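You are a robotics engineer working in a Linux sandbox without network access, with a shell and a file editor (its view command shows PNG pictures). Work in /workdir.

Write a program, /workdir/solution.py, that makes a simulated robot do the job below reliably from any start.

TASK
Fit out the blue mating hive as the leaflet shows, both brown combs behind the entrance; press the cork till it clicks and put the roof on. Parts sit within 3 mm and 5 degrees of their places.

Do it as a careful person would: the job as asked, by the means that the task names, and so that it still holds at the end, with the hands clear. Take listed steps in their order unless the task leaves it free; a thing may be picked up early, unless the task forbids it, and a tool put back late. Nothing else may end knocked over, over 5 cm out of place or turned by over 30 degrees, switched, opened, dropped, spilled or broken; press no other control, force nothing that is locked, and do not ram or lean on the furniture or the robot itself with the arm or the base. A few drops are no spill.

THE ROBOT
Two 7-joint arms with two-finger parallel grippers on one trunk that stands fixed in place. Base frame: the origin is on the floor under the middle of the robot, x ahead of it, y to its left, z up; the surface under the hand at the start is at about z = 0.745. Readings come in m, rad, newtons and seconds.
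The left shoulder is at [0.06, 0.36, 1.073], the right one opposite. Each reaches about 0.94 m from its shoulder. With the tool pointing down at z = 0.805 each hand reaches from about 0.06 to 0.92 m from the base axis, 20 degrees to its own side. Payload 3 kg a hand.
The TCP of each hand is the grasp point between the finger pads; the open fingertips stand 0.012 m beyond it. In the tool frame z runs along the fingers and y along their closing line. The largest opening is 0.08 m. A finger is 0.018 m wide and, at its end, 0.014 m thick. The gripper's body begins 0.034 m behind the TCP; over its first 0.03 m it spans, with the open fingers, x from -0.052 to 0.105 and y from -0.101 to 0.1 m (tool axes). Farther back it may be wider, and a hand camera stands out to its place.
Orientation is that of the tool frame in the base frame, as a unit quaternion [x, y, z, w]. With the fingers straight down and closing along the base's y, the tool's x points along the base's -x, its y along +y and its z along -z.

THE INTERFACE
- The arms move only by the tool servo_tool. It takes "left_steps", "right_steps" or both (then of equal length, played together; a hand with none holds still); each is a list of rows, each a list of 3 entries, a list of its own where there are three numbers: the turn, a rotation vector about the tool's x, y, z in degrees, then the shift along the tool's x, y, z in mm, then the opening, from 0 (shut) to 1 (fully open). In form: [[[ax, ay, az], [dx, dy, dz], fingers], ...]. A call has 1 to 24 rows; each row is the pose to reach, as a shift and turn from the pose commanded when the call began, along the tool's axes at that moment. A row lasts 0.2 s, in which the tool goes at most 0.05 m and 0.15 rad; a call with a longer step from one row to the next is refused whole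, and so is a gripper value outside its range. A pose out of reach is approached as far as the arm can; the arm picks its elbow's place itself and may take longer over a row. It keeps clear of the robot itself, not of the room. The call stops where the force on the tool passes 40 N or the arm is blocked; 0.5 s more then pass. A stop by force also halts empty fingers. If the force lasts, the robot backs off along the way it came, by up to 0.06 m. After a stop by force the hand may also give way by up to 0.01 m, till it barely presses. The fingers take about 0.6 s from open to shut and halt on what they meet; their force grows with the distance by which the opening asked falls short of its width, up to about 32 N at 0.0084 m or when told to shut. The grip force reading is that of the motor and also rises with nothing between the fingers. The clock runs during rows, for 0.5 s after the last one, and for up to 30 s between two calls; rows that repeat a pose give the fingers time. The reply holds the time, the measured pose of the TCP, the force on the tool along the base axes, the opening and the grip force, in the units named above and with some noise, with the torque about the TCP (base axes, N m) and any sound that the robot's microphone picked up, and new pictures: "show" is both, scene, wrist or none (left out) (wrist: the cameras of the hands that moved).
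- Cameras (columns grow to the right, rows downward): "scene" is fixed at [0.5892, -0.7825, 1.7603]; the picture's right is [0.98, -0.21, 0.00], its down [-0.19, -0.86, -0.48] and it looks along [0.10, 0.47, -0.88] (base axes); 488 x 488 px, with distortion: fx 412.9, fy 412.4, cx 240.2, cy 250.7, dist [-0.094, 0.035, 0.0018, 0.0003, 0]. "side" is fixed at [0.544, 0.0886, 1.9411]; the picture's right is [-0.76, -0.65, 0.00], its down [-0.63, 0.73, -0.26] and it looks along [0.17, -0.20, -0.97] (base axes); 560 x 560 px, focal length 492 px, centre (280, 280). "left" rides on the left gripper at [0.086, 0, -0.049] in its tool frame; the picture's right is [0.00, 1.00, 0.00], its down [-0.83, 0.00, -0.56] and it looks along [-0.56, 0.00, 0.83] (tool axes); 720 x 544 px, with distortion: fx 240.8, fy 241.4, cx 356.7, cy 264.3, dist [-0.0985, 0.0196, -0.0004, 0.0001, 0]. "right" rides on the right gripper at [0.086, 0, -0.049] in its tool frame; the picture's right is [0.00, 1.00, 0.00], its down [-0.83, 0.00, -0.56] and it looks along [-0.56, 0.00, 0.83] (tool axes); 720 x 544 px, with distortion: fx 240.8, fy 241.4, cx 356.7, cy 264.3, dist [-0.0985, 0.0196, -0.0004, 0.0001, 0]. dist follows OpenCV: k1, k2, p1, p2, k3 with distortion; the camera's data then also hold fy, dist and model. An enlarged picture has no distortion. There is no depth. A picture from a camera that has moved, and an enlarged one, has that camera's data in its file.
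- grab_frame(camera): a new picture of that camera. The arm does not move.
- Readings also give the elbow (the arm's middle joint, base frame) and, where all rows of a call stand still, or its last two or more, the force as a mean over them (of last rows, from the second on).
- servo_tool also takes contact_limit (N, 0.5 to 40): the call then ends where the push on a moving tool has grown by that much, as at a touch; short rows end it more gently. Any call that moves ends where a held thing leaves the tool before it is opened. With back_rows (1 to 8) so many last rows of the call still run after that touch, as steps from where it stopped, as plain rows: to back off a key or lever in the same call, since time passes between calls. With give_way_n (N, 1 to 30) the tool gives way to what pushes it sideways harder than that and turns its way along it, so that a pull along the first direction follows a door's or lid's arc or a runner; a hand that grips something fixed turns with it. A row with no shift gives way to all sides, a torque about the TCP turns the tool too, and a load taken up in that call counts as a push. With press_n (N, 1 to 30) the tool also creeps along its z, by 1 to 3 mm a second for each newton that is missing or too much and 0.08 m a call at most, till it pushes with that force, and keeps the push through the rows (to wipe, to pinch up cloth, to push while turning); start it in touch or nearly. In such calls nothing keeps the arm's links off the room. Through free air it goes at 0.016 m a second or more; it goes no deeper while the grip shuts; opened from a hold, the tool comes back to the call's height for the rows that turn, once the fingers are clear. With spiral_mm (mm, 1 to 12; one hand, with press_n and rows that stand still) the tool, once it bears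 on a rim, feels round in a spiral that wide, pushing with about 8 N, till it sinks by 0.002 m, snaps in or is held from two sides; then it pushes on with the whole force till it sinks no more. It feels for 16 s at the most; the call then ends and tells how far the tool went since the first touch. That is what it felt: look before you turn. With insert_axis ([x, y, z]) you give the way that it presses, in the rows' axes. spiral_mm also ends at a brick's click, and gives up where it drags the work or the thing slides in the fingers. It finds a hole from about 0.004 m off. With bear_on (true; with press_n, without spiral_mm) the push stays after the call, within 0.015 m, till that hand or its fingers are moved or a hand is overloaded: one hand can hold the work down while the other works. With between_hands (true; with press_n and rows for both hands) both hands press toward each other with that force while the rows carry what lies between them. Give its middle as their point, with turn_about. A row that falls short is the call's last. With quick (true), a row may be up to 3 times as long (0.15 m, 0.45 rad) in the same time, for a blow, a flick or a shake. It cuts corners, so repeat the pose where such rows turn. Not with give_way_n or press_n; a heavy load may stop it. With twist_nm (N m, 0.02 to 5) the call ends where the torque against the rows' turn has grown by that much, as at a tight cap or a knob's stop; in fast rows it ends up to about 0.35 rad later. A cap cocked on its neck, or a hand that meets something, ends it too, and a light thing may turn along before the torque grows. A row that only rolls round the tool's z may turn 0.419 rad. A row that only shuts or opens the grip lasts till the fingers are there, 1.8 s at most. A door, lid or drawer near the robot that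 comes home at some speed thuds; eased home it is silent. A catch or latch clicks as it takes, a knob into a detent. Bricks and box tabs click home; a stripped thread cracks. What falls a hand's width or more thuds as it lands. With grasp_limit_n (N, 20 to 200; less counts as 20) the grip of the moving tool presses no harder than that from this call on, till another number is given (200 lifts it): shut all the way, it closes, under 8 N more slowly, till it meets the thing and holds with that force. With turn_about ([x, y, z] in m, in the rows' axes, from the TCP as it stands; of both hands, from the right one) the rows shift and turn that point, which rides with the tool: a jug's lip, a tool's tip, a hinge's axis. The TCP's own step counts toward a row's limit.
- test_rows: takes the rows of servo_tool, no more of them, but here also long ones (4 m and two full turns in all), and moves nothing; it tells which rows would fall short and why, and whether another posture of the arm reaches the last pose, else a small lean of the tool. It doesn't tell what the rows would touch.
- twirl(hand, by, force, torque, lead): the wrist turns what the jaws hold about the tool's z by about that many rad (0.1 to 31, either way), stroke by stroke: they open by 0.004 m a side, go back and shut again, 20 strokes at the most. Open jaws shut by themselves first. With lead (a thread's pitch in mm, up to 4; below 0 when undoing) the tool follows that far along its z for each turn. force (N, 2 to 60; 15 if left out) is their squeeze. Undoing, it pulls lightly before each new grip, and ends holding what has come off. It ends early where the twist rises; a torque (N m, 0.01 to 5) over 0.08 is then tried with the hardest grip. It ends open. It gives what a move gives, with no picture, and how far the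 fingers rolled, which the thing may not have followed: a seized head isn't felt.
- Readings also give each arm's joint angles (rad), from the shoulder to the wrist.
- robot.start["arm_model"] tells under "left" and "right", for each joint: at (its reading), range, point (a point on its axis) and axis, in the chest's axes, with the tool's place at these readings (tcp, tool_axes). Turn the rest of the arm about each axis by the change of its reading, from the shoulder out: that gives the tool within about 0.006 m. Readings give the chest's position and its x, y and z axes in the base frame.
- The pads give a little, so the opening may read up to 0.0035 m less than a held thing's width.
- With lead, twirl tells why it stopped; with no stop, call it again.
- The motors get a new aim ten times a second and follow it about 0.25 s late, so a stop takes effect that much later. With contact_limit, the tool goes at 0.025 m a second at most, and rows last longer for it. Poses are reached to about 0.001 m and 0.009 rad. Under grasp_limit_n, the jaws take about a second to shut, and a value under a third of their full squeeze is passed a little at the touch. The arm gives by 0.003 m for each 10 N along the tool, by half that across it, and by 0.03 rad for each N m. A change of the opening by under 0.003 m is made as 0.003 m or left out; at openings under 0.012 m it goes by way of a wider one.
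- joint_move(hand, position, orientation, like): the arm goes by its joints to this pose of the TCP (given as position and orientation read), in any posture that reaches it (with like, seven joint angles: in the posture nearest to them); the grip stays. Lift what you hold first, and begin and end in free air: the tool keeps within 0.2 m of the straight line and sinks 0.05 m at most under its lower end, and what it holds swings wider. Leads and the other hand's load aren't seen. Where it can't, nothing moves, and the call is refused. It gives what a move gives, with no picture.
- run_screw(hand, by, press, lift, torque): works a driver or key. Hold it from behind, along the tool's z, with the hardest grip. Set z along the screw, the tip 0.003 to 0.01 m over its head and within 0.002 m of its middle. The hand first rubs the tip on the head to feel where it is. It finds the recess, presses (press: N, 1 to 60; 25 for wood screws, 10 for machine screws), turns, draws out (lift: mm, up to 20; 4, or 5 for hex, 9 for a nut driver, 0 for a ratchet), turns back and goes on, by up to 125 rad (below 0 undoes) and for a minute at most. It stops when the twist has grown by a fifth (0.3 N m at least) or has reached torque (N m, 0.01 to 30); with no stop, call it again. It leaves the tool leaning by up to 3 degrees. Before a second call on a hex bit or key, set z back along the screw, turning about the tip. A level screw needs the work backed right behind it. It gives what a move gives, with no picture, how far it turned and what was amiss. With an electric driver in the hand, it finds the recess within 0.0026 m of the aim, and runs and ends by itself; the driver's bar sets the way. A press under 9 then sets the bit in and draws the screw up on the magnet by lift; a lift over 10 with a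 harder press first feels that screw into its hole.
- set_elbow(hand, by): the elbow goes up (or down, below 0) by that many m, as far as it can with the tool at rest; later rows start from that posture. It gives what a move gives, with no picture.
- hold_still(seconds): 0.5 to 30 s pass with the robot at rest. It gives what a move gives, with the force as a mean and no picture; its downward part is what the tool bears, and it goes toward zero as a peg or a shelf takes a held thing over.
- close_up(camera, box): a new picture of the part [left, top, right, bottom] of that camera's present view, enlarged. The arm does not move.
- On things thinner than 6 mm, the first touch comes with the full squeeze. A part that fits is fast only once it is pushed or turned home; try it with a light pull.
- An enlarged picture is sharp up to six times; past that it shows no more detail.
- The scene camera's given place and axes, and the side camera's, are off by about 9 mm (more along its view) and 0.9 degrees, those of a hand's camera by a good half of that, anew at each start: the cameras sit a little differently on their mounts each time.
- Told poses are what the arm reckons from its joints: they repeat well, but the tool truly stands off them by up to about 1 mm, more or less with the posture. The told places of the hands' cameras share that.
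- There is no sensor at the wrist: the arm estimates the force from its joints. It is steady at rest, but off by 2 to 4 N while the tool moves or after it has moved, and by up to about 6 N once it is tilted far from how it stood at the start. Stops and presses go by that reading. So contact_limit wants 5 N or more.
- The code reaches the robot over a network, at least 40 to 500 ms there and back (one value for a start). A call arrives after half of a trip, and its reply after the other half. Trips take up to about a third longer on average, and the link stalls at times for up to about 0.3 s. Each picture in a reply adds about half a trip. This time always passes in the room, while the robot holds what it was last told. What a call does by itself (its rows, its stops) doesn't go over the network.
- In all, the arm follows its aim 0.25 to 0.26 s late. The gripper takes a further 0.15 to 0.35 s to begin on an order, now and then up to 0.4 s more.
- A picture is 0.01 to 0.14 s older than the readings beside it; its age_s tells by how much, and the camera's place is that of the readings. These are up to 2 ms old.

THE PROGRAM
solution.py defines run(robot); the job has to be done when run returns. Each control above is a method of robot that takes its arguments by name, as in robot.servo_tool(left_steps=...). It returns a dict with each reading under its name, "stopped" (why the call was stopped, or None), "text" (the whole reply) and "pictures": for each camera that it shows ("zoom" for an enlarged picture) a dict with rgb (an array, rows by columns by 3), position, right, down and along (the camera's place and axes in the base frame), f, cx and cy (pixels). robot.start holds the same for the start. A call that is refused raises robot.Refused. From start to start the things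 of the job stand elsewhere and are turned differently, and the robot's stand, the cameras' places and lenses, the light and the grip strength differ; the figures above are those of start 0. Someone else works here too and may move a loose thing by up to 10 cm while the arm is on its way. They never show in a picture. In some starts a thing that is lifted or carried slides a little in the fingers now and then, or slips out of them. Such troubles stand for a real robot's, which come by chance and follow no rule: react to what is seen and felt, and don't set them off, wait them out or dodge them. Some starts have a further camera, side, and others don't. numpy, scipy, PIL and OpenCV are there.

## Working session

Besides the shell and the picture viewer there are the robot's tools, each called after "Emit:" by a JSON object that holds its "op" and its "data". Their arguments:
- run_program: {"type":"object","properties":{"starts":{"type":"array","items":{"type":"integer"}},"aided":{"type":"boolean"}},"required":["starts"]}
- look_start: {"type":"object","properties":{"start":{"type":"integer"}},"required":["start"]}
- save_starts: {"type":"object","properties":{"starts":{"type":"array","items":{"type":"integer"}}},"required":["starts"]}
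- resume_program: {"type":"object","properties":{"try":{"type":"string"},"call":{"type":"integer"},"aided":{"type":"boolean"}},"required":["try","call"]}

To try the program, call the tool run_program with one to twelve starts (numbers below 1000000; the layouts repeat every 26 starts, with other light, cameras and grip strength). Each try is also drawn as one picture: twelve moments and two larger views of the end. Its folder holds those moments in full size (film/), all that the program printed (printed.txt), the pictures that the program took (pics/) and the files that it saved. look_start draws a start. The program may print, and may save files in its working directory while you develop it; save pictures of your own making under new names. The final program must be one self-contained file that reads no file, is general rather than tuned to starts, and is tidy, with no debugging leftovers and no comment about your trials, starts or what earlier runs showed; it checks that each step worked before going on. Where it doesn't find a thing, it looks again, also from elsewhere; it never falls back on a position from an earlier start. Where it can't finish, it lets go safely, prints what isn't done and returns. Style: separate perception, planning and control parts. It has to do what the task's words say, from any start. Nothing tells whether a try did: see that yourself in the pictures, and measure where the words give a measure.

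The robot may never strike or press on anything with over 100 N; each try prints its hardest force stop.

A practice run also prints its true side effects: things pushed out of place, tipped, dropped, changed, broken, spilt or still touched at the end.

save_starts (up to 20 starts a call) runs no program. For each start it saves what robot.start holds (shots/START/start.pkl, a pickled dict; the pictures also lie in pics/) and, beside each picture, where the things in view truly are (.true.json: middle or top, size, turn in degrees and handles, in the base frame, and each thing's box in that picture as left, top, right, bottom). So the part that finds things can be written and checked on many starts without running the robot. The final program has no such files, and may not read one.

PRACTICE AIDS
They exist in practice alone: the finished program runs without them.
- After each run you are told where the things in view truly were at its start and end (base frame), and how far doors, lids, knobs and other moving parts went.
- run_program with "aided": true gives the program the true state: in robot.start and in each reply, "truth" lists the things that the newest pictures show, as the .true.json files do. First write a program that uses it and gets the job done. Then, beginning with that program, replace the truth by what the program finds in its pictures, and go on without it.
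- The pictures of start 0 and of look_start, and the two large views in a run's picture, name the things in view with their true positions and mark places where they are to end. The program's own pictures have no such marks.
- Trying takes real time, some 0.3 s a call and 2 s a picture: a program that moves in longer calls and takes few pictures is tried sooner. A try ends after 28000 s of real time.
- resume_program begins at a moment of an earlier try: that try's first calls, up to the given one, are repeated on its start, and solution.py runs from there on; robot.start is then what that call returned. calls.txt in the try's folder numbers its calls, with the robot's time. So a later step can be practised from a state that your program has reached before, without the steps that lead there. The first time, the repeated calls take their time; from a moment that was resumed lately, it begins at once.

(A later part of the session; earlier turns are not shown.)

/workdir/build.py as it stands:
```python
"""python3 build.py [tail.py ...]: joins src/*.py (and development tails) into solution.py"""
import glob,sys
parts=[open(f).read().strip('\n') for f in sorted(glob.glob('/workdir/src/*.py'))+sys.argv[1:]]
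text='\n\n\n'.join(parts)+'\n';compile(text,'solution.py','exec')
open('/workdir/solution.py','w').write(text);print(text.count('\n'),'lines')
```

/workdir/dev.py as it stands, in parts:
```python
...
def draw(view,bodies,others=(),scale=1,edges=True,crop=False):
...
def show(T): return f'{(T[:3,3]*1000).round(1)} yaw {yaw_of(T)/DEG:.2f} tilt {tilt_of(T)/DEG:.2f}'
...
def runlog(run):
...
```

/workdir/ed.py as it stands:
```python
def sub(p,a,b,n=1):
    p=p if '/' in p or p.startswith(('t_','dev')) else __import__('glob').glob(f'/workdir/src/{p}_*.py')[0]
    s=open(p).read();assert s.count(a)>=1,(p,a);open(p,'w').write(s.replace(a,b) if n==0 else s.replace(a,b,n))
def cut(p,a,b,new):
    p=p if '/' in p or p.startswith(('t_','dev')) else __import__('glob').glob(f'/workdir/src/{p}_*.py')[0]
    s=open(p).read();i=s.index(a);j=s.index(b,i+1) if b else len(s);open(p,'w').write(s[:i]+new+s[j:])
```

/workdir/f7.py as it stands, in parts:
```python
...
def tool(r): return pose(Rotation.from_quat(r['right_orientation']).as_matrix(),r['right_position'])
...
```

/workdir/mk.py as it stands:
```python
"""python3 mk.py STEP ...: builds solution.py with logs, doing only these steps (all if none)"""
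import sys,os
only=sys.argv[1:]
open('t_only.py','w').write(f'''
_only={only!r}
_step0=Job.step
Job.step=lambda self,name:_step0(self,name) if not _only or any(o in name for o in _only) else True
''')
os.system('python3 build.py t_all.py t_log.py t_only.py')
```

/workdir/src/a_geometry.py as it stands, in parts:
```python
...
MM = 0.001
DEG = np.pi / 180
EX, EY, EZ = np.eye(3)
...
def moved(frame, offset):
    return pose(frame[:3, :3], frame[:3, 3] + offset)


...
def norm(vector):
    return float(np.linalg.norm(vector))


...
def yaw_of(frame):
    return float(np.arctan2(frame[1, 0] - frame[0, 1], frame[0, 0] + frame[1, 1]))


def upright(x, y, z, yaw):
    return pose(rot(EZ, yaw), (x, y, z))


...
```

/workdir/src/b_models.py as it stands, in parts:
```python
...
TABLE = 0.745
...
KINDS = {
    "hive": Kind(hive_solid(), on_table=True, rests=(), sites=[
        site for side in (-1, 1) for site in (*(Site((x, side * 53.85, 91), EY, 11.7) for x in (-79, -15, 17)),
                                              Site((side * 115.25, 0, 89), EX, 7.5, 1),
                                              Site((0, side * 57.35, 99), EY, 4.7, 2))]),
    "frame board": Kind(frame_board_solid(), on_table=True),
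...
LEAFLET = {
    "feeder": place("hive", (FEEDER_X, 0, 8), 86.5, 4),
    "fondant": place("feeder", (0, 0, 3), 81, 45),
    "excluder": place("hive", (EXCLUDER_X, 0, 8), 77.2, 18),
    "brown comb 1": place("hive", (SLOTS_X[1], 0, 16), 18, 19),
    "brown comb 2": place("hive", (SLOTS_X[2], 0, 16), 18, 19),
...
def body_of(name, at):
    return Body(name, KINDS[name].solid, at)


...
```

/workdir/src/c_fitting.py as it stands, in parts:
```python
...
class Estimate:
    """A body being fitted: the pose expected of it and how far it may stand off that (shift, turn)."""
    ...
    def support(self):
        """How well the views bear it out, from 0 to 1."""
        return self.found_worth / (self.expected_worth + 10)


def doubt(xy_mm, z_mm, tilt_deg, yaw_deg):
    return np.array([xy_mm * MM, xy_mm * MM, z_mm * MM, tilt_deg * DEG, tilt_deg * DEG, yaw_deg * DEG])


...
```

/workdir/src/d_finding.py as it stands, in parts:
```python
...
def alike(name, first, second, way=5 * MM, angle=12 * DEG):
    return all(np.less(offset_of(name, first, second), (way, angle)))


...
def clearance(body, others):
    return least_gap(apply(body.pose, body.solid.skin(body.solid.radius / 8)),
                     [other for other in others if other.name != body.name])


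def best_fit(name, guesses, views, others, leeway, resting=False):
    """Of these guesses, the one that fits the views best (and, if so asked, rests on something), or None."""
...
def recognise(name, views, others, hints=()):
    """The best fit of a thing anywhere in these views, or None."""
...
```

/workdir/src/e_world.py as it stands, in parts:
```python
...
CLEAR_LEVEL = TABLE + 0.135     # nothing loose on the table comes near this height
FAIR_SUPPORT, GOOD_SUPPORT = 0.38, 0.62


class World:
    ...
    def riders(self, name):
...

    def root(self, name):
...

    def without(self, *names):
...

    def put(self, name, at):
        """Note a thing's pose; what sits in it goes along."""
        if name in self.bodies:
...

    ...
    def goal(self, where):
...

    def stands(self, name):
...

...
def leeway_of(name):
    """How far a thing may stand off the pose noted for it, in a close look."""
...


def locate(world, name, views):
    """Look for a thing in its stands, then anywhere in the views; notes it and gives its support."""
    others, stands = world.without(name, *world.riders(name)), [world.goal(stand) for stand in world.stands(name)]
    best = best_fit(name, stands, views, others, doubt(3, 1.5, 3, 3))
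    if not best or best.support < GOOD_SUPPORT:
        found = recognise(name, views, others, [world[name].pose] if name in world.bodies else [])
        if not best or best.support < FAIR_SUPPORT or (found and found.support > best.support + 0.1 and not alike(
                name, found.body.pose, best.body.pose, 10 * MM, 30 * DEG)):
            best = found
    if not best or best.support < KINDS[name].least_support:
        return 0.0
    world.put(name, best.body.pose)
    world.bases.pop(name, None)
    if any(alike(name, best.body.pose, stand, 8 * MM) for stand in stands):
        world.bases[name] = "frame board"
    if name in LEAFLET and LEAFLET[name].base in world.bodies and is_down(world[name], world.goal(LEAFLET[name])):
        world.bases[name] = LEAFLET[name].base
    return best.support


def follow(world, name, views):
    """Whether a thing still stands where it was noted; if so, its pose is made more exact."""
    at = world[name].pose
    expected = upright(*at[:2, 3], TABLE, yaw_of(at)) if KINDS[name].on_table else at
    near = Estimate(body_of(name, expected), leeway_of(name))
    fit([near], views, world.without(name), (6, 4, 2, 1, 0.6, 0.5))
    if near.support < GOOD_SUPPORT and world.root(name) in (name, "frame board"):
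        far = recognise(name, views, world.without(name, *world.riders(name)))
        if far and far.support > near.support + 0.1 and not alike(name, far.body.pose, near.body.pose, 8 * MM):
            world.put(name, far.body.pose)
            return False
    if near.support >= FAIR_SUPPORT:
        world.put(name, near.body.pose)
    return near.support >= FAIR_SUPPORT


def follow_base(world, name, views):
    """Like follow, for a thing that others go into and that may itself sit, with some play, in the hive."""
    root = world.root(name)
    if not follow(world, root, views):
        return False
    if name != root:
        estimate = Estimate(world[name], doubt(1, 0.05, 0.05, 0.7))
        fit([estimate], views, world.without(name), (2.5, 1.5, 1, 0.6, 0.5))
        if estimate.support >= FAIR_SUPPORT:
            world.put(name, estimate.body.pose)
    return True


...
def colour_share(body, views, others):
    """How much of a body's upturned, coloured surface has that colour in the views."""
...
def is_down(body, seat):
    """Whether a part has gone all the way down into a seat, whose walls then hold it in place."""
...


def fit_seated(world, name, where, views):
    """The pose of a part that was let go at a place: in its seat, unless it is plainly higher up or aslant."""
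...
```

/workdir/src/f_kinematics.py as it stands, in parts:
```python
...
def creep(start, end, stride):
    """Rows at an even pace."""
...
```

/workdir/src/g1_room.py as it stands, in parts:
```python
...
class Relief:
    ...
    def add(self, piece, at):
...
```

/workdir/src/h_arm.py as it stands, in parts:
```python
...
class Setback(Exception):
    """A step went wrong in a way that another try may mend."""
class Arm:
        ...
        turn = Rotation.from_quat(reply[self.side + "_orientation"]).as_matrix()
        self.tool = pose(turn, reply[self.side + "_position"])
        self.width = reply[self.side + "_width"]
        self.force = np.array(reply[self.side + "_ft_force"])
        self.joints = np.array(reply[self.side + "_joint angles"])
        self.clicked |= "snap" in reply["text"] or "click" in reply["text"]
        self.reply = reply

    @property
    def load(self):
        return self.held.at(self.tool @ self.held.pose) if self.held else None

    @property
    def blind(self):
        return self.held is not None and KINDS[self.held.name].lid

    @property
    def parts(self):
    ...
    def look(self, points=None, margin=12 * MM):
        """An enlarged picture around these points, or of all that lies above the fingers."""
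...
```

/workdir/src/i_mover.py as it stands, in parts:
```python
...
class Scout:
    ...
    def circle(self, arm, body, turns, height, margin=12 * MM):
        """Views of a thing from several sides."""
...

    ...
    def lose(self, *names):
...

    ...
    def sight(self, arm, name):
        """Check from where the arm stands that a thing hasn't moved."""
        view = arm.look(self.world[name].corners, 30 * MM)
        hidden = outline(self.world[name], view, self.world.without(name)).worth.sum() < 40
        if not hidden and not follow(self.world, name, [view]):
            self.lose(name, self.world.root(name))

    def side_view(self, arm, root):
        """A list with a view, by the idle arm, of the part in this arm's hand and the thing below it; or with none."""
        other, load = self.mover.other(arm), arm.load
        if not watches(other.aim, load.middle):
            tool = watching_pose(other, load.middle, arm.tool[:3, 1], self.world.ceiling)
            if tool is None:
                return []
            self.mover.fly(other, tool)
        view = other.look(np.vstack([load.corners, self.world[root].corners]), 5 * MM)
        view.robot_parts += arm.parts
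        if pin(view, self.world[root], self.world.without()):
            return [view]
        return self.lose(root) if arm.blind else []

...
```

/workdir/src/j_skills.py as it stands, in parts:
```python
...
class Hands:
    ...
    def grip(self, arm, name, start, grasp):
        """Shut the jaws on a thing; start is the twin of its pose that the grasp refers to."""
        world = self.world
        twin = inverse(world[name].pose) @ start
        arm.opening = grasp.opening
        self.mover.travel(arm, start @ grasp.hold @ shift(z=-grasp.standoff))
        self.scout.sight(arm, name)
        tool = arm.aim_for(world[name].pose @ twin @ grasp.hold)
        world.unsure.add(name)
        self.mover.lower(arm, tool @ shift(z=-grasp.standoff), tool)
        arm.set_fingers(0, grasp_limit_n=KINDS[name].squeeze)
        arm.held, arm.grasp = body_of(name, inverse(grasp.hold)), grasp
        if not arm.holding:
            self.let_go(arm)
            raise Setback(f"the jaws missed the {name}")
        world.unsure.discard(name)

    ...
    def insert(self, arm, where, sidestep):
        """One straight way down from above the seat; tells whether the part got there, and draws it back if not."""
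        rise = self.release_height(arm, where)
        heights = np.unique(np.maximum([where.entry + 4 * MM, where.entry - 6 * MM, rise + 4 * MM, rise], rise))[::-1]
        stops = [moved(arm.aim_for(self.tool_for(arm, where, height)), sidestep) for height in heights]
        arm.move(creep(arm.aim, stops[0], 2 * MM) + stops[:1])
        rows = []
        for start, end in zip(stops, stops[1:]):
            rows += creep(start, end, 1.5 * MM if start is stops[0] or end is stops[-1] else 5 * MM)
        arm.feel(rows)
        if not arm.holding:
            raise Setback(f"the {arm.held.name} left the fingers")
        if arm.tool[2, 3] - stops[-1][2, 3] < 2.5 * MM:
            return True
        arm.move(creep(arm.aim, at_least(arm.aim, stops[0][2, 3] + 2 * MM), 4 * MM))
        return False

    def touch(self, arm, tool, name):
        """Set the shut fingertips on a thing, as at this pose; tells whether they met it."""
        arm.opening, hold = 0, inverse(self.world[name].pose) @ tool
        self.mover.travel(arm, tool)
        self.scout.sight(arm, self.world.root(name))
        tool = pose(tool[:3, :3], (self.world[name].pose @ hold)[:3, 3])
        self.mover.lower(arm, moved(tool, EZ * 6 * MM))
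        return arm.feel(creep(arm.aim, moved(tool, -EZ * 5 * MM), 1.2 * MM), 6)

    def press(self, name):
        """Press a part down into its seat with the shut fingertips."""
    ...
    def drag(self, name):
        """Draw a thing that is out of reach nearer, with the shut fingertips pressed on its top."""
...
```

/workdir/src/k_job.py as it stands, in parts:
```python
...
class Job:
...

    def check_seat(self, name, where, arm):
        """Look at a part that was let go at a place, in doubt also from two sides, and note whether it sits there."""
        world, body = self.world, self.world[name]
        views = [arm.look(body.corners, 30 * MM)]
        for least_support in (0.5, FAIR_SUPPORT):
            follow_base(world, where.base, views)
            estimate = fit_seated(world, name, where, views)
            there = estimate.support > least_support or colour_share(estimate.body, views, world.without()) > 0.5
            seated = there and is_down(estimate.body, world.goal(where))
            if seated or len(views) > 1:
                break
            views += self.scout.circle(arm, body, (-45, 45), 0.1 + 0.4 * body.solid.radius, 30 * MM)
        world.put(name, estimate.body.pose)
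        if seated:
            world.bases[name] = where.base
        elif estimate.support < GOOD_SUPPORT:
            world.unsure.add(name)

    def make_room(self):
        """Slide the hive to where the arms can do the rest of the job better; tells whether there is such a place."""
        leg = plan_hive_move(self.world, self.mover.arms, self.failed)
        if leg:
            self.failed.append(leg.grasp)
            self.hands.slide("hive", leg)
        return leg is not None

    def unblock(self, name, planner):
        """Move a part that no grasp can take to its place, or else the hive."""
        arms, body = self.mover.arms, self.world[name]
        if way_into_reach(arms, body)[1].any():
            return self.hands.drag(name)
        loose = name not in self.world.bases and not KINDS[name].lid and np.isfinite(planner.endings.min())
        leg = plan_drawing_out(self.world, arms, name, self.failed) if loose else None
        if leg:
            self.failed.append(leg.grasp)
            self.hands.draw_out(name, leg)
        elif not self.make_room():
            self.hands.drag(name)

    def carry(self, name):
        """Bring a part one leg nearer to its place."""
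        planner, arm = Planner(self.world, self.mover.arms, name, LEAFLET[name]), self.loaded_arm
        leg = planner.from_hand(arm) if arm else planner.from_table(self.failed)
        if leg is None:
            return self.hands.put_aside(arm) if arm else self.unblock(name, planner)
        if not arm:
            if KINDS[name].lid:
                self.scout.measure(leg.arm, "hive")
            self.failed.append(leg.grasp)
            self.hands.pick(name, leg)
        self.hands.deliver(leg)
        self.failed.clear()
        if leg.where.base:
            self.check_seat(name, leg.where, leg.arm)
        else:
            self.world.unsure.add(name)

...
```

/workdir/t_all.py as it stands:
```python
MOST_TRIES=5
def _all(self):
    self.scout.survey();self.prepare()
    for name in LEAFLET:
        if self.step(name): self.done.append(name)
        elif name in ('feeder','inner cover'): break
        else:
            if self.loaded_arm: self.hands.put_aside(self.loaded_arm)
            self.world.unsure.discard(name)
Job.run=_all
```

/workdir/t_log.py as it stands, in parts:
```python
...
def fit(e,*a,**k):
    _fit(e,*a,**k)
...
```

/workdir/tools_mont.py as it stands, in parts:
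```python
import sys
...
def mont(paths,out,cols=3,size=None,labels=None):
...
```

```bash
cd /workdir && python3 - <<'E'
from ed import *
sub('j','creep(arm.aim, moved(tool, -EZ * 5 * MM), 1.2 * MM), 6)','creep(arm.aim, moved(tool, -EZ * 11 * MM), 1.2 * MM), 6)')
cut('e','def locate(','def follow_base(','''def locate(world, name, views):
    """Look for a thing in its seats, then anywhere in the views; notes it and gives its support."""
    others, seats = world.without(name, *world.riders(name)), world.seats(name)
    best = best_fit(name, [world.goal(where) for where in seats], views, others, doubt(3, 1.5, 3, 3))
    if not best or best.support < GOOD_SUPPORT:
        found = recognise(name, views, others, [world[name].pose] if name in world.bodies else [])
        if not best or best.support < FAIR_SUPPORT or (found and found.support > best.support + 0.1 and not alike(
                name, found.body.pose, best.body.pose, 10 * MM, 30 * DEG)):
            best = found
    if not best or best.support < KINDS[name].least_support:
        return 0.0
    world.put(name, best.body.pose)
    world.bases.pop(name, None)
    if any(alike(name, best.body.pose, world.goal(stand), 8 * MM) for stand in world.stands(name)):
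        world.bases[name] = "frame board"
    if name in LEAFLET and LEAFLET[name].base in world.bodies and is_down(world[name], world.goal(LEAFLET[name])):
        world.bases[name] = LEAFLET[name].base
    return best.support


def follow(world, name, views):
    """Whether a thing may still stand where it was noted; if it shows there, its pose is made more exact."""
    at = world[name].pose
    expected = upright(*at[:2, 3], TABLE, yaw_of(at)) if KINDS[name].on_table else at
    near = Estimate(body_of(name, expected), leeway_of(name))
    fit([near], views, world.without(name), (6, 4, 2, 1, 0.6, 0.5))
    if near.expected_worth < LEAST_WORTH:
        return True
    if near.support < GOOD_SUPPORT and world.root(name) in (name, "frame board"):
        far = recognise(name, views, world.without(name, *world.riders(name)))
        if far and far.support > max(near.support + 0.1, KINDS[name].least_support) and not alike(
                name, far.body.pose, near.body.pose, 8 * MM):
            world.put(name, far.body.pose)
            return False
    if near.support >= FAIR_SUPPORT:
        world.put(name, near.body.pose)
    return near.support >= FAIR_SUPPORT


''')
sub('e','FAIR_SUPPORT, GOOD_SUPPORT = 0.38, 0.62\n','FAIR_SUPPORT, GOOD_SUPPORT = 0.38, 0.62\nLEAST_WORTH = 40                # with fewer pixels of edge in view, a thing counts as hidden\n')
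sub('e','''    @property
    def ceiling(self):''','''    def seats(self, name):
        """A part's stands, and its own place if it was last near that."""
        where = LEAFLET.get(name)
        near = (where and {name, where.base} <= self.bodies.keys()
                and alike(name, self[name].pose, self.goal(where), 30 * MM, 30 * DEG))
        return [*self.stands(name), where] if near else self.stands(name)

    @property
    def ceiling(self):''')
cut('i','''        view = arm.look(self.world[name].corners, 30 * MM)''','''    def side_view''','''        if not follow(self.world, name, [arm.look(self.world[name].corners, 30 * MM)]):
            self.lose(name, self.world.root(name))

''')
E
python3 mk.py
```

```text
2625 lines
```

Emit:
{"op": "run_program", "data": {"starts": [9], "aided": true}}

```text
start 9: the program ran to its end; ended at 235 s after 76 calls; force stops 0; side effects: none; picture: runs/017_start9/film.png
truly, at the start (base frame, m): mating hive body middle [0.748, -0.127, 0.795], turned -5.0 degrees; yellow foundation frame middle [0.799, -0.41, 0.804], turned -87.0 degrees; brown comb frame middle [0.805, -0.539, 0.804], turned -87.0 degrees; brown comb frame middle [0.796, -0.368, 0.804], turned -87.0 degrees; yellow foundation frame middle [0.801, -0.453, 0.804], turned -87.0 degrees; yellow foundation frame middle [0.803, -0.496, 0.804], turned -87.0 degrees; queen excluder middle [0.793, -0.315, 0.799], turned -87.0 degrees; hive feeder middle [0.672, -0.575, 0.799], turned 138.0 degrees; bee fondant middle [0.664, -0.457, 0.79], turned -87.0 degrees; entrance gate middle [0.628, -0.411, 0.762], turned -102.0 degrees; inner cover middle [0.661, 0.218, 0.767], turned 64.0 degrees; queen cell holder middle [0.687,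 -0.38, 0.784], turned -87.0 degrees; hive roof middle [0.861, 0.237, 0.788], turned -87.0 degrees; feed hole cork middle [0.684, -0.325, 0.794], turned -87.0 degrees
truly, at the end (base frame, m): mating hive body middle [0.748, -0.127, 0.795], turned -5.0 degrees; yellow foundation frame middle [0.799, -0.41, 0.804], turned -87.0 degrees; brown comb frame middle [0.805, -0.539, 0.804], turned -87.0 degrees; brown comb frame middle [0.796, -0.368, 0.804], turned -87.0 degrees; yellow foundation frame middle [0.801, -0.453, 0.804], turned -87.0 degrees; yellow foundation frame middle [0.803, -0.496, 0.804], turned -87.0 degrees; queen excluder middle [0.793, -0.315, 0.799], turned -87.0 degrees; hive feeder middle [0.834, -0.122, 0.795], turned 175.0 degrees; bee fondant middle [0.664, -0.457, 0.79], turned -87.0 degrees; entrance gate middle [0.628, -0.411, 0.762], turned -102.0 degrees; inner cover middle [0.661, 0.218, 0.767], turned 64.0 degrees; queen cell holder middle [0.687, -0.38, 0.784], turned -87.0 degrees; hive roof middle [0.861, 0.237, 0.788], turned -87.0 degrees; feed hole cork middle [0.684, -0.325, 0.794], turned -87.0 degrees; frame board middle [0.735, -0.433, 0.79], turned -87.0 degrees
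[-0.5 -1.1  0.5] tilt 0/0
[24 99s] locate brown comb 1 0.79 frame board [ 805. -540.  804.] yaw -87  true[-0.2 -1.1 -0. ] tilt 1/0
[24 100s] locate brown comb 2 0.75 frame board [ 795. -368.  805.] yaw -87  true[-0.9 -0.2  0.6] tilt 1/0
[24 103s] locate roof 0.88  [861. 237. 788.] yaw 92  true[-0.4 -0.4 -0.3] tilt 1/0
[24 108s] locate inner cover 0.74  [661. 216. 766.] yaw 64  true[ 0.1 -1.6 -1.2] tilt 0/0
[24 112s] locate roof board 0.59  [791. 232. 751.] yaw 93  true[ 0.4 -2.4 -0. ] tilt 0/0
[24 153s] step =========== feeder [ 0.7  0.6 -0.2] [-1.1  0.3  0.8]
[24 154s] from_table -> r c=1.4 w=3 tcp=[24, 0, 78] lean=15 hd=47 to hive lean=15 hd=85
[26 180s] follow feeder True 0.64/369 [ 0.8 -0.9  0.2] [-0.7 -0.  -0.1]  true[-0.4 -0.5 -0.2] tilt 0/0
[28 186s] grip -> width 3.0 F [-0.7 -1.3 -1.3]
[33 212s] follow hive True 0.75/1292 [0.1 0.7 0. ] [ 0.1 -0.1 -0.1]  true[-0.1 -0.9 -0.5] tilt 0/0
[35 221s] pin 0.70 [ 1.8 -0.8 -1.2] [-0.13 -0.19  0.14]
[35 223s] load feeder 0.62/548 [-1.2 -0.1  1.4] [-0.2  0.1 -0.2]  true[0.4 0.1 0.6] tilt 1/1
[37 241s]    reply stopped in row 22 (right hand): the held thing left the tool; the commanded pose is now the measured one stopped in row 22 (right hand): the held thing left the tool; the commanded pose is now the measured one F [ 0.7 -1.8 -1. ] z 851.2
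feeder: the feeder left the fingers
[42 257s] locate feeder 0.57  [ 832. -123.  801.] yaw 146  true[-2.1 -0.9  6.2] tilt 178/0
[42 257s] from_table -> NONE
[42 257s] drag feeder
[44 265s] follow feeder True 0.51/183 [-0.5 -0.4  2.3] [ 0.1  0.4 -0. ]  true[-1.9 -1.3  3.9] tilt 178/0
[51 284s] locate feeder 0.59  [ 832. -123.  801.] yaw 108  true[-2.2 -0.9  6.5] tilt 178/0
[51 284s] from_table -> NONE
[51 284s] drag feeder
[53 291s] follow feeder True 0.50/173 [-1.2 -0.6  2.8] [-0.3  0.9  0.3]  true[-1.6 -1.3  3.7] tilt 178/0
[60 307s] locate feeder 0.60  [ 832. -123.  801.] yaw 131  true[-2.1 -0.7  6.1] tilt 178/0
[60 307s] from_table -> NONE
[60 307s] drag feeder
[62 315s] follow feeder True 0.51/189 [-0.8 -0.7  2.1] [0.5 0.7 0.1]  true[-1.8 -1.8  3.9] tilt 179/0
[69 337s] locate feeder 0.59  [ 832. -123.  801.] yaw 134  true[-2.2 -1.   6.3] tilt 178/0
[69 337s] from_table -> NONE
[69 337s] drag feeder
[71 345s] follow feeder True 0.51/194 [-0.1 -0.1  1.5] [ 1.3  0.2 -0. ]  true[-2.3 -2.   4.7] tilt 179/0
Not done: feeder, fondant, excluder, brown comb 1, brown comb 2, yellow frame 1, yellow frame 2, yellow frame 3, gate, inner cover, cell holder, cork, roof
[76 362s] end
```

```bash
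cd /workdir && ls runs/017_start9/*.jpg; python3 - <<'E'
import glob,numpy as np
from PIL import Image
from tools_mont import mont
fs=[f for f in sorted(glob.glob('runs/017_start9/o0[34]*.jpg'))]
mont([np.array(Image.open(f)) for f in fs[:8]],'v/m.png',4,450,[f.split('/')[-1] for f in fs[:8]])
E
```

```text
runs/017_start9/o026_ffeeder.jpg
runs/017_start9/o033_fhive.jpg
runs/017_start9/o033_hfeeder.jpg
runs/017_start9/o035_hfeeder.jpg
runs/017_start9/o040_lfeeder.jpg
runs/017_start9/o042_lfeeder.jpg
runs/017_start9/o044_ffeeder.jpg
runs/017_start9/o049_lfeeder.jpg
runs/017_start9/o051_lfeeder.jpg
runs/017_start9/o053_ffeeder.jpg
runs/017_start9/o058_lfeeder.jpg
runs/017_start9/o060_lfeeder.jpg
runs/017_start9/o062_ffeeder.jpg
runs/017_start9/o067_lfeeder.jpg
runs/017_start9/o069_lfeeder.jpg
runs/017_start9/o071_ffeeder.jpg
```

View /workdir/v/m.png

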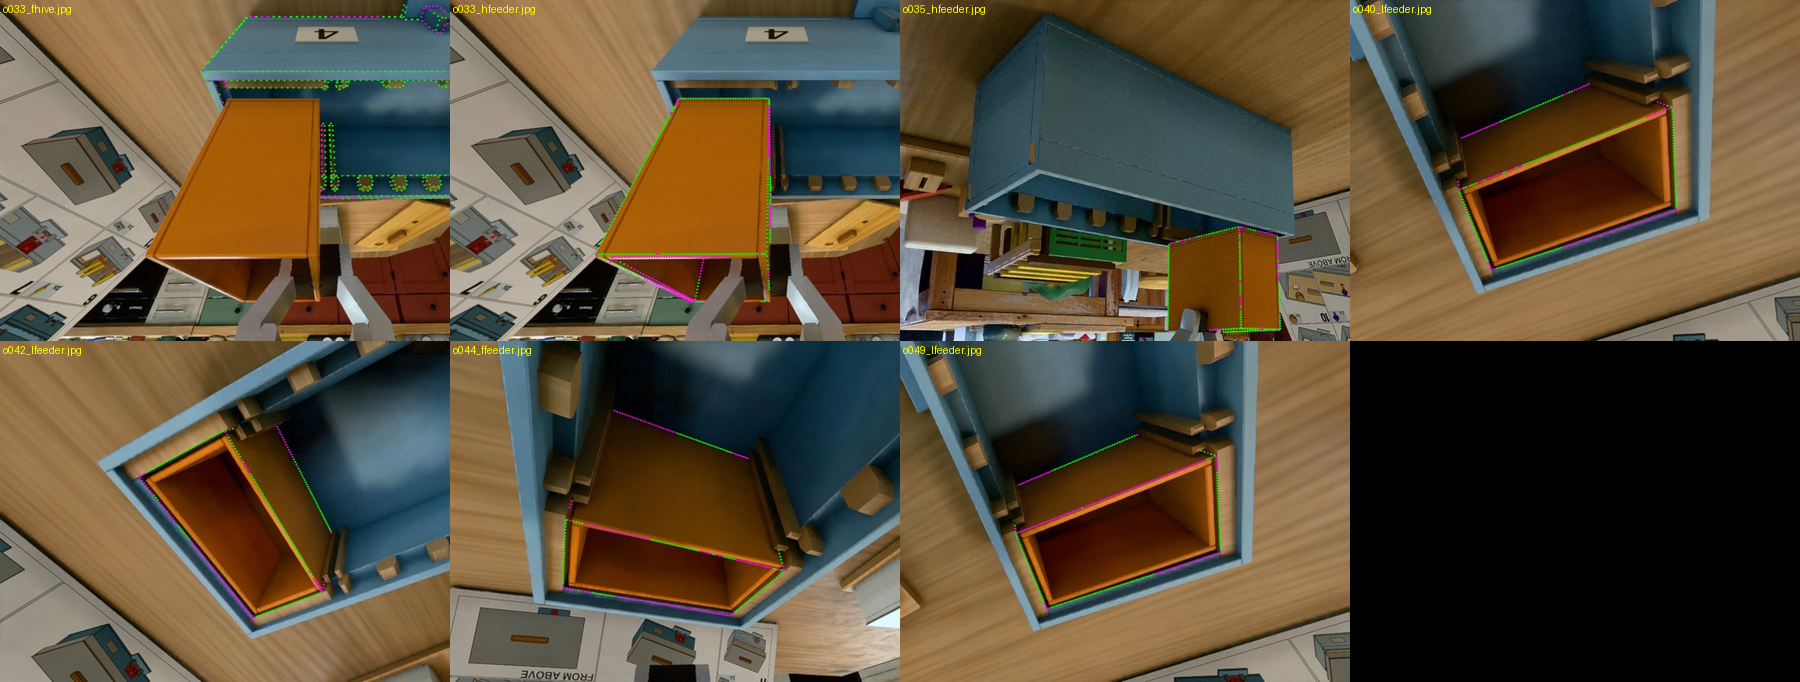

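```bash
cd /workdir && cat > t14.py <<'E'
from dev import *
V,ms=runlog('017');vs=[V[40],V[42]];w=vs[0].world
seat=w.goal(LEAFLET['feeder']);others=w.without('feeder')
print(show(w['feeder'].pose),show(seat),len(w.seats('feeder')))
for nm,T,lee in(('seat',seat,doubt(3,1.5,3,3)),('flip',V[44].world['feeder'].pose,doubt(3,3,3,3))):
    e=best_fit('feeder',[T],vs,others,lee);print(nm,e.support,e.found_worth,e.expected_worth,show(e.body.pose),clearance(e.body,others))
    if nm=='seat': ims=[draw(v,[e.body,w['hive']],others) for v in vs]
mont(ims,'v/m.png',2,None,['',''])
E
python3 t14.py
```

```text
[ 834.6 -123.2  757.3] yaw 175.25 tilt 1.06 [ 833.8 -122.4  752.8] yaw -4.85 tilt 0.21 1
seat 0.40785759991038667 241.61970502315614 582.4119228776027 [ 833.3 -122.1  756.6] yaw -4.95 tilt 0.32 0.0009363052792712642
flip 0.5693360365961921 225.10587715647182 385.38315280775146 [ 831.5 -123.9  842.9] yaw 149.09 tilt 178.16 -0.0002489169458086207
```

View /workdir/v/m.png

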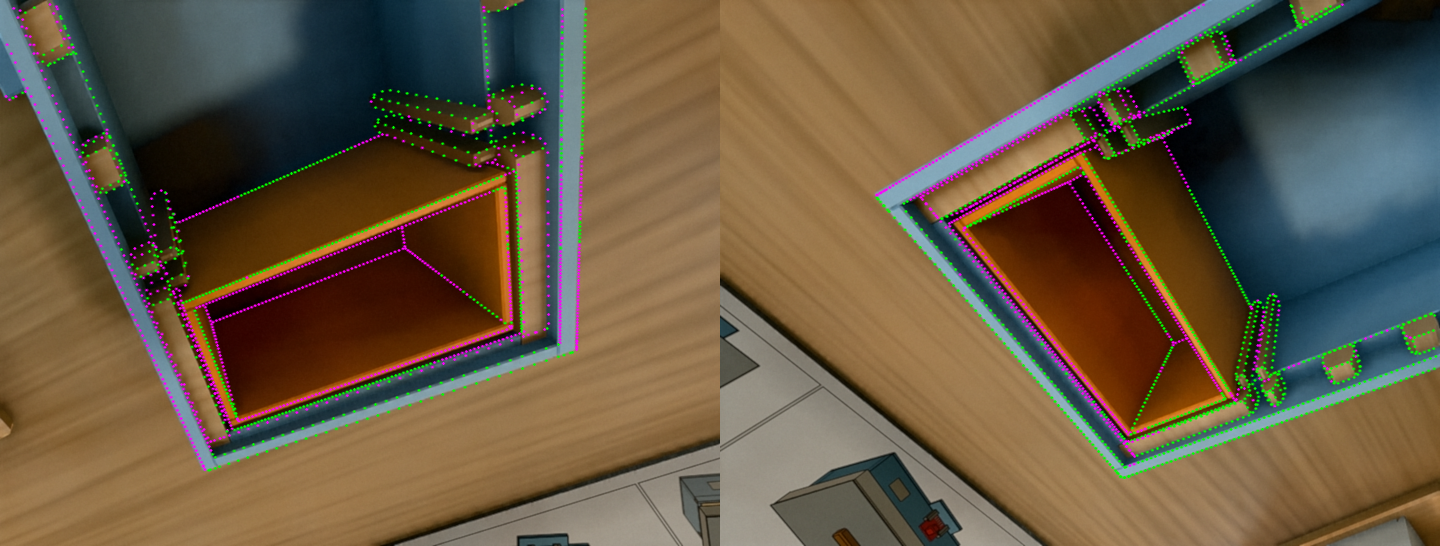

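```bash
cd /workdir && python3 - <<'E'
from ed import *
cut('e','    def seats(self, name):','    @property\n    def ceiling','''    def near_its_place(self, name):
        where = LEAFLET.get(name)
        if not where or not {name, where.base} <= self.bodies.keys():
            return False
        return norm((self[name].middle - self[name].at(self.goal(where)).middle)[:2]) < 30 * MM

''')
cut('e','def locate(','    if not best or best.support < GOOD_SUPPORT:','''def locate(world, name, views):
    """Look for a thing in its place and its stands, then anywhere in the views; notes it and gives its support."""
    if world.near_its_place(name) and sits(world, name, LEAFLET[name], views, FAIR_SUPPORT):
        return GOOD_SUPPORT
    others, stands = world.without(name, *world.riders(name)), [world.goal(stand) for stand in world.stands(name)]
    best = best_fit(name, stands, views, others, doubt(3, 1.5, 3, 3))
''')
sub('e','any(alike(name, best.body.pose, world.goal(stand), 8 * MM) for stand in world.stands(name))','any(alike(name, best.body.pose, stand, 8 * MM) for stand in stands)')
open('src/e_world.py','a').write('''

def sits(world, name, where, views, least_support):
    """Whether a part that was let go at a place has gone down into it; notes its pose if it shows there."""
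    follow_base(world, where.base, views)
    estimate = fit_seated(world, name, where, views)
    if estimate.support <= least_support and colour_share(estimate.body, views, world.without()) <= 0.5:
        return False
    world.put(name, estimate.body.pose)
    world.bases.pop(name, None)
    if is_down(estimate.body, world.goal(where)):
        world.bases[name] = where.base
    return name in world.bases
''')
cut('k','    def check_seat(','    def make_room','')
sub('k','self.check_seat(name, leg.where, leg.arm)','self.scout.check_seat(leg.arm, name, leg.where)')
sub('i','''    def side_view(self''','''    def check_seat(self, arm, name, where):
        """Look at a part that was let go at a place, in doubt also from two sides, and note whether it sits there."""
        world, body = self.world, self.world[name]
        views = [arm.look(body.corners, 30 * MM)]
        if not sits(world, name, where, views, 0.5):
            views += self.circle(arm, body, (-45, 45), 0.1 + 0.4 * body.solid.radius, 30 * MM)
            if not sits(world, name, where, views, FAIR_SUPPORT):
                world.unsure.add(name)

    def side_view(self''')
sub('j','''        if not arm.holding:
            raise Setback(f"the {arm.held.name} left the fingers")
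        if arm.tool[2, 3] - stops[-1][2, 3] < 2.5 * MM:''','''        if not arm.holding or arm.tool[2, 3] - stops[-1][2, 3] < 2.5 * MM:''')
sub('j','"""One straight way down from above the seat; tells whether the part got there, and draws it back if not."""','"""One straight way down to the seat; tells whether the part got there or fell, and draws it back if not."""')
sub('k','''        elif not self.make_room():
            self.hands.drag(name)''','''        elif self.world.near_its_place(name):
            self.hands.press(name)
            self.world.unsure.add(name)
        elif not self.make_room():
            self.hands.drag(name)''')
E
python3 mk.py
```

```text
2631 lines
```

Emit:
{"op": "run_program", "data": {"starts": [9], "aided": true}}

```text
start 9: the program ran to its end; ended at 895 s after 345 calls; force stops 0; side effects: none; picture: runs/018_start9/film.png
truly, at the start (base frame, m): mating hive body middle [0.748, -0.127, 0.795], turned -5.0 degrees; yellow foundation frame middle [0.799, -0.41, 0.804], turned -87.0 degrees; brown comb frame middle [0.805, -0.539, 0.804], turned -87.0 degrees; brown comb frame middle [0.796, -0.368, 0.804], turned -87.0 degrees; yellow foundation frame middle [0.801, -0.453, 0.804], turned -87.0 degrees; yellow foundation frame middle [0.803, -0.496, 0.804], turned -87.0 degrees; queen excluder middle [0.793, -0.315, 0.799], turned -87.0 degrees; hive feeder middle [0.672, -0.575, 0.799], turned 138.0 degrees; bee fondant middle [0.664, -0.457, 0.79], turned -87.0 degrees; entrance gate middle [0.628, -0.411, 0.762], turned -102.0 degrees; inner cover middle [0.661, 0.218, 0.767], turned 64.0 degrees; queen cell holder middle [0.687, -0.38, 0.784], turned -87.0 degrees; hive roof middle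 [0.861, 0.237, 0.788], turned -87.0 degrees; feed hole cork middle [0.684, -0.325, 0.794], turned -87.0 degrees
truly, at the end (base frame, m): mating hive body middle [0.749, -0.127, 0.795], turned -5.0 degrees; yellow foundation frame middle [0.783, -0.118, 0.799], turned -4.0 degrees; brown comb frame middle [0.687, -0.109, 0.799], turned -5.0 degrees; brown comb frame middle [0.719, -0.111, 0.799], turned -5.0 degrees; yellow foundation frame middle [0.655, -0.107, 0.799], turned -5.0 degrees; yellow foundation frame middle [0.751, -0.114, 0.799], turned -5.0 degrees; queen excluder middle [0.801, -0.12, 0.795], turned -5.0 degrees; hive feeder middle [0.836, -0.123, 0.795], turned -5.0 degrees; bee fondant middle [0.837, -0.126, 0.79], turned -4.0 degrees; entrance gate middle [0.697, -0.182, 0.779], turned -5.0 degrees; inner cover middle [0.751, -0.115, 0.849], turned -5.0 degrees; queen cell holder middle [0.703, -0.112, 0.838], turned -72.0 degrees; hive roof middle [0.75, -0.115, 0.862], turned -5.0 degrees; feed hole cork middle [0.835, -0.123, 0.847], turned -103.0 degrees; frame board middle [0.735, -0.433, 0.79], turned -87.0 degrees
rue[ 0.1 -1.  -0.2] tilt 0/0
[300 1175s] SEAT cell holder 0.74/554 off 0.7mm 0.0deg [ 0.1  0.6 -0. ] [-0.   0.   0.7]  true[-0.2 -0.8  0.8] tilt 0/0
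[300 1175s] step =========== cork [-0.3  0.4  0.4] [-0.2  0.6  0.6]
[300 1175s] from_table -> r c=1.8 w=30 tcp=[0, 2, 27] lean=15 hd=30 to inner cover lean=15 hd=15
[302 1180s] follow cork True 0.94/541 [-0.5 -0.8 -0.1] [0.2 0.1 1.2]  true[-0.3 -0.3 -0.3] tilt 1/0
[304 1186s] grip -> width 28.8 F [ 0.9 -1.1 -1.1]
[308 1199s] follow hive True 0.72/75 [-0.  -0.3  0.2] [0. 0. 0.]  true[ 0.  -1.3 -0. ] tilt 0/0
[309 1201s] pin 0.81 [ 0.7 -0.  -0.5] [ 0.03 -0.05 -0.01]
[309 1201s] load cork 0.87/673 [-0.1 -0.   0.2] [-0.3  1.5  0. ]  true[-0.1 -0.9  0.5] tilt 2/1
[311 1210s] insert -> True above seat [-1.  -0.4  0.3] [ 0.2 -0.  -0.3] F [ 0.2 -3.2 -1.2]
[314 1217s] follow hive True 0.92/180 [-1.3 -0.7  0.5] [-0.  -0.1 -0.1]  true[-1.5 -1.8  0.5] tilt 0/0
[314 1217s] SEAT cork 0.91/516 off 0.3mm 0.1deg [-0.2 -0.1  0.1] [-0.1 -0.   0.7]  true[-0.6 -1.3  0.2] tilt 0/0
[316 1222s] follow hive True 0.88/378 [ 1.   1.2 -0.5] [0.2 0.  0.1]  true[-0.3 -0.9 -0. ] tilt 0/0
[318 1229s]    reply stopped in row 9 (right hand): the force on the tool changed by as much as was asked; the commanded pose now lies on the row's line, as far along as the tool got stopped in row 9 (right hand): the force on the tool changed by as much as was asked; the commanded pose now lies on the row's line, as far along as the tool got F [-0.4 -2.2 -1.8] z 879.2
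[319 1236s]    reply None heard: snap F [-6.  -5.1 18.9] z 877.7
[321 1241s] press -> [False, True]
[321 1241s] step =========== roof [-0.3  0.4  0.4] [-0.   0.9  0.4]
[321 1241s] from_table -> l c=7.4 w=16 tcp=[22, 0, 60] lean=30 hd=93 to hive lean=30 hd=175
[326 1255s] follow hive True 0.70/1738 [-0.  -0.9  0.1] [-0.1  0.1  0.1]  true[-0.3 -1.8  0. ] tilt 0/0
[328 1260s] follow roof True 0.89/298 [ 0.3 -0.3 -1. ] [-0.6 -0.4  0.2]  true[-0.3 -0.7 -1.1] tilt 0/0
[330 1268s] grip -> width 16.0 F [-1.6  1.2  0.2]
[337 1312s] pin 0.76 [-0.9 -0.1 -0.7] [0.13 0.14 0.02]
[337 1312s] load roof 0.81/782 [ 0.3 -0.  -0.3] [-0.3  0.3 -0. ]  true[ 0.2 -1.2 -1.1] tilt 1/0
[339 1323s] insert -> True above seat [-0.6 -0.9  0.6] [ 0.4  0.2 -0.1] F [ 0.1 -0.6 -3.3]
[342 1330s] follow hive True 0.00/0 [ 0.  -0.  -0.1] [-0.  -0.1  0. ]  true[-0.3 -1.7  0. ] tilt 0/0
[342 1331s] SEAT roof 0.91/298 off 0.1mm 0.0deg [ 0.1 -0.1 -0. ] [0. 0. 0.]  true[-0.3 -1.1 -0.5] tilt 0/0
The hive is fitted out.
[345 1342s] end
```

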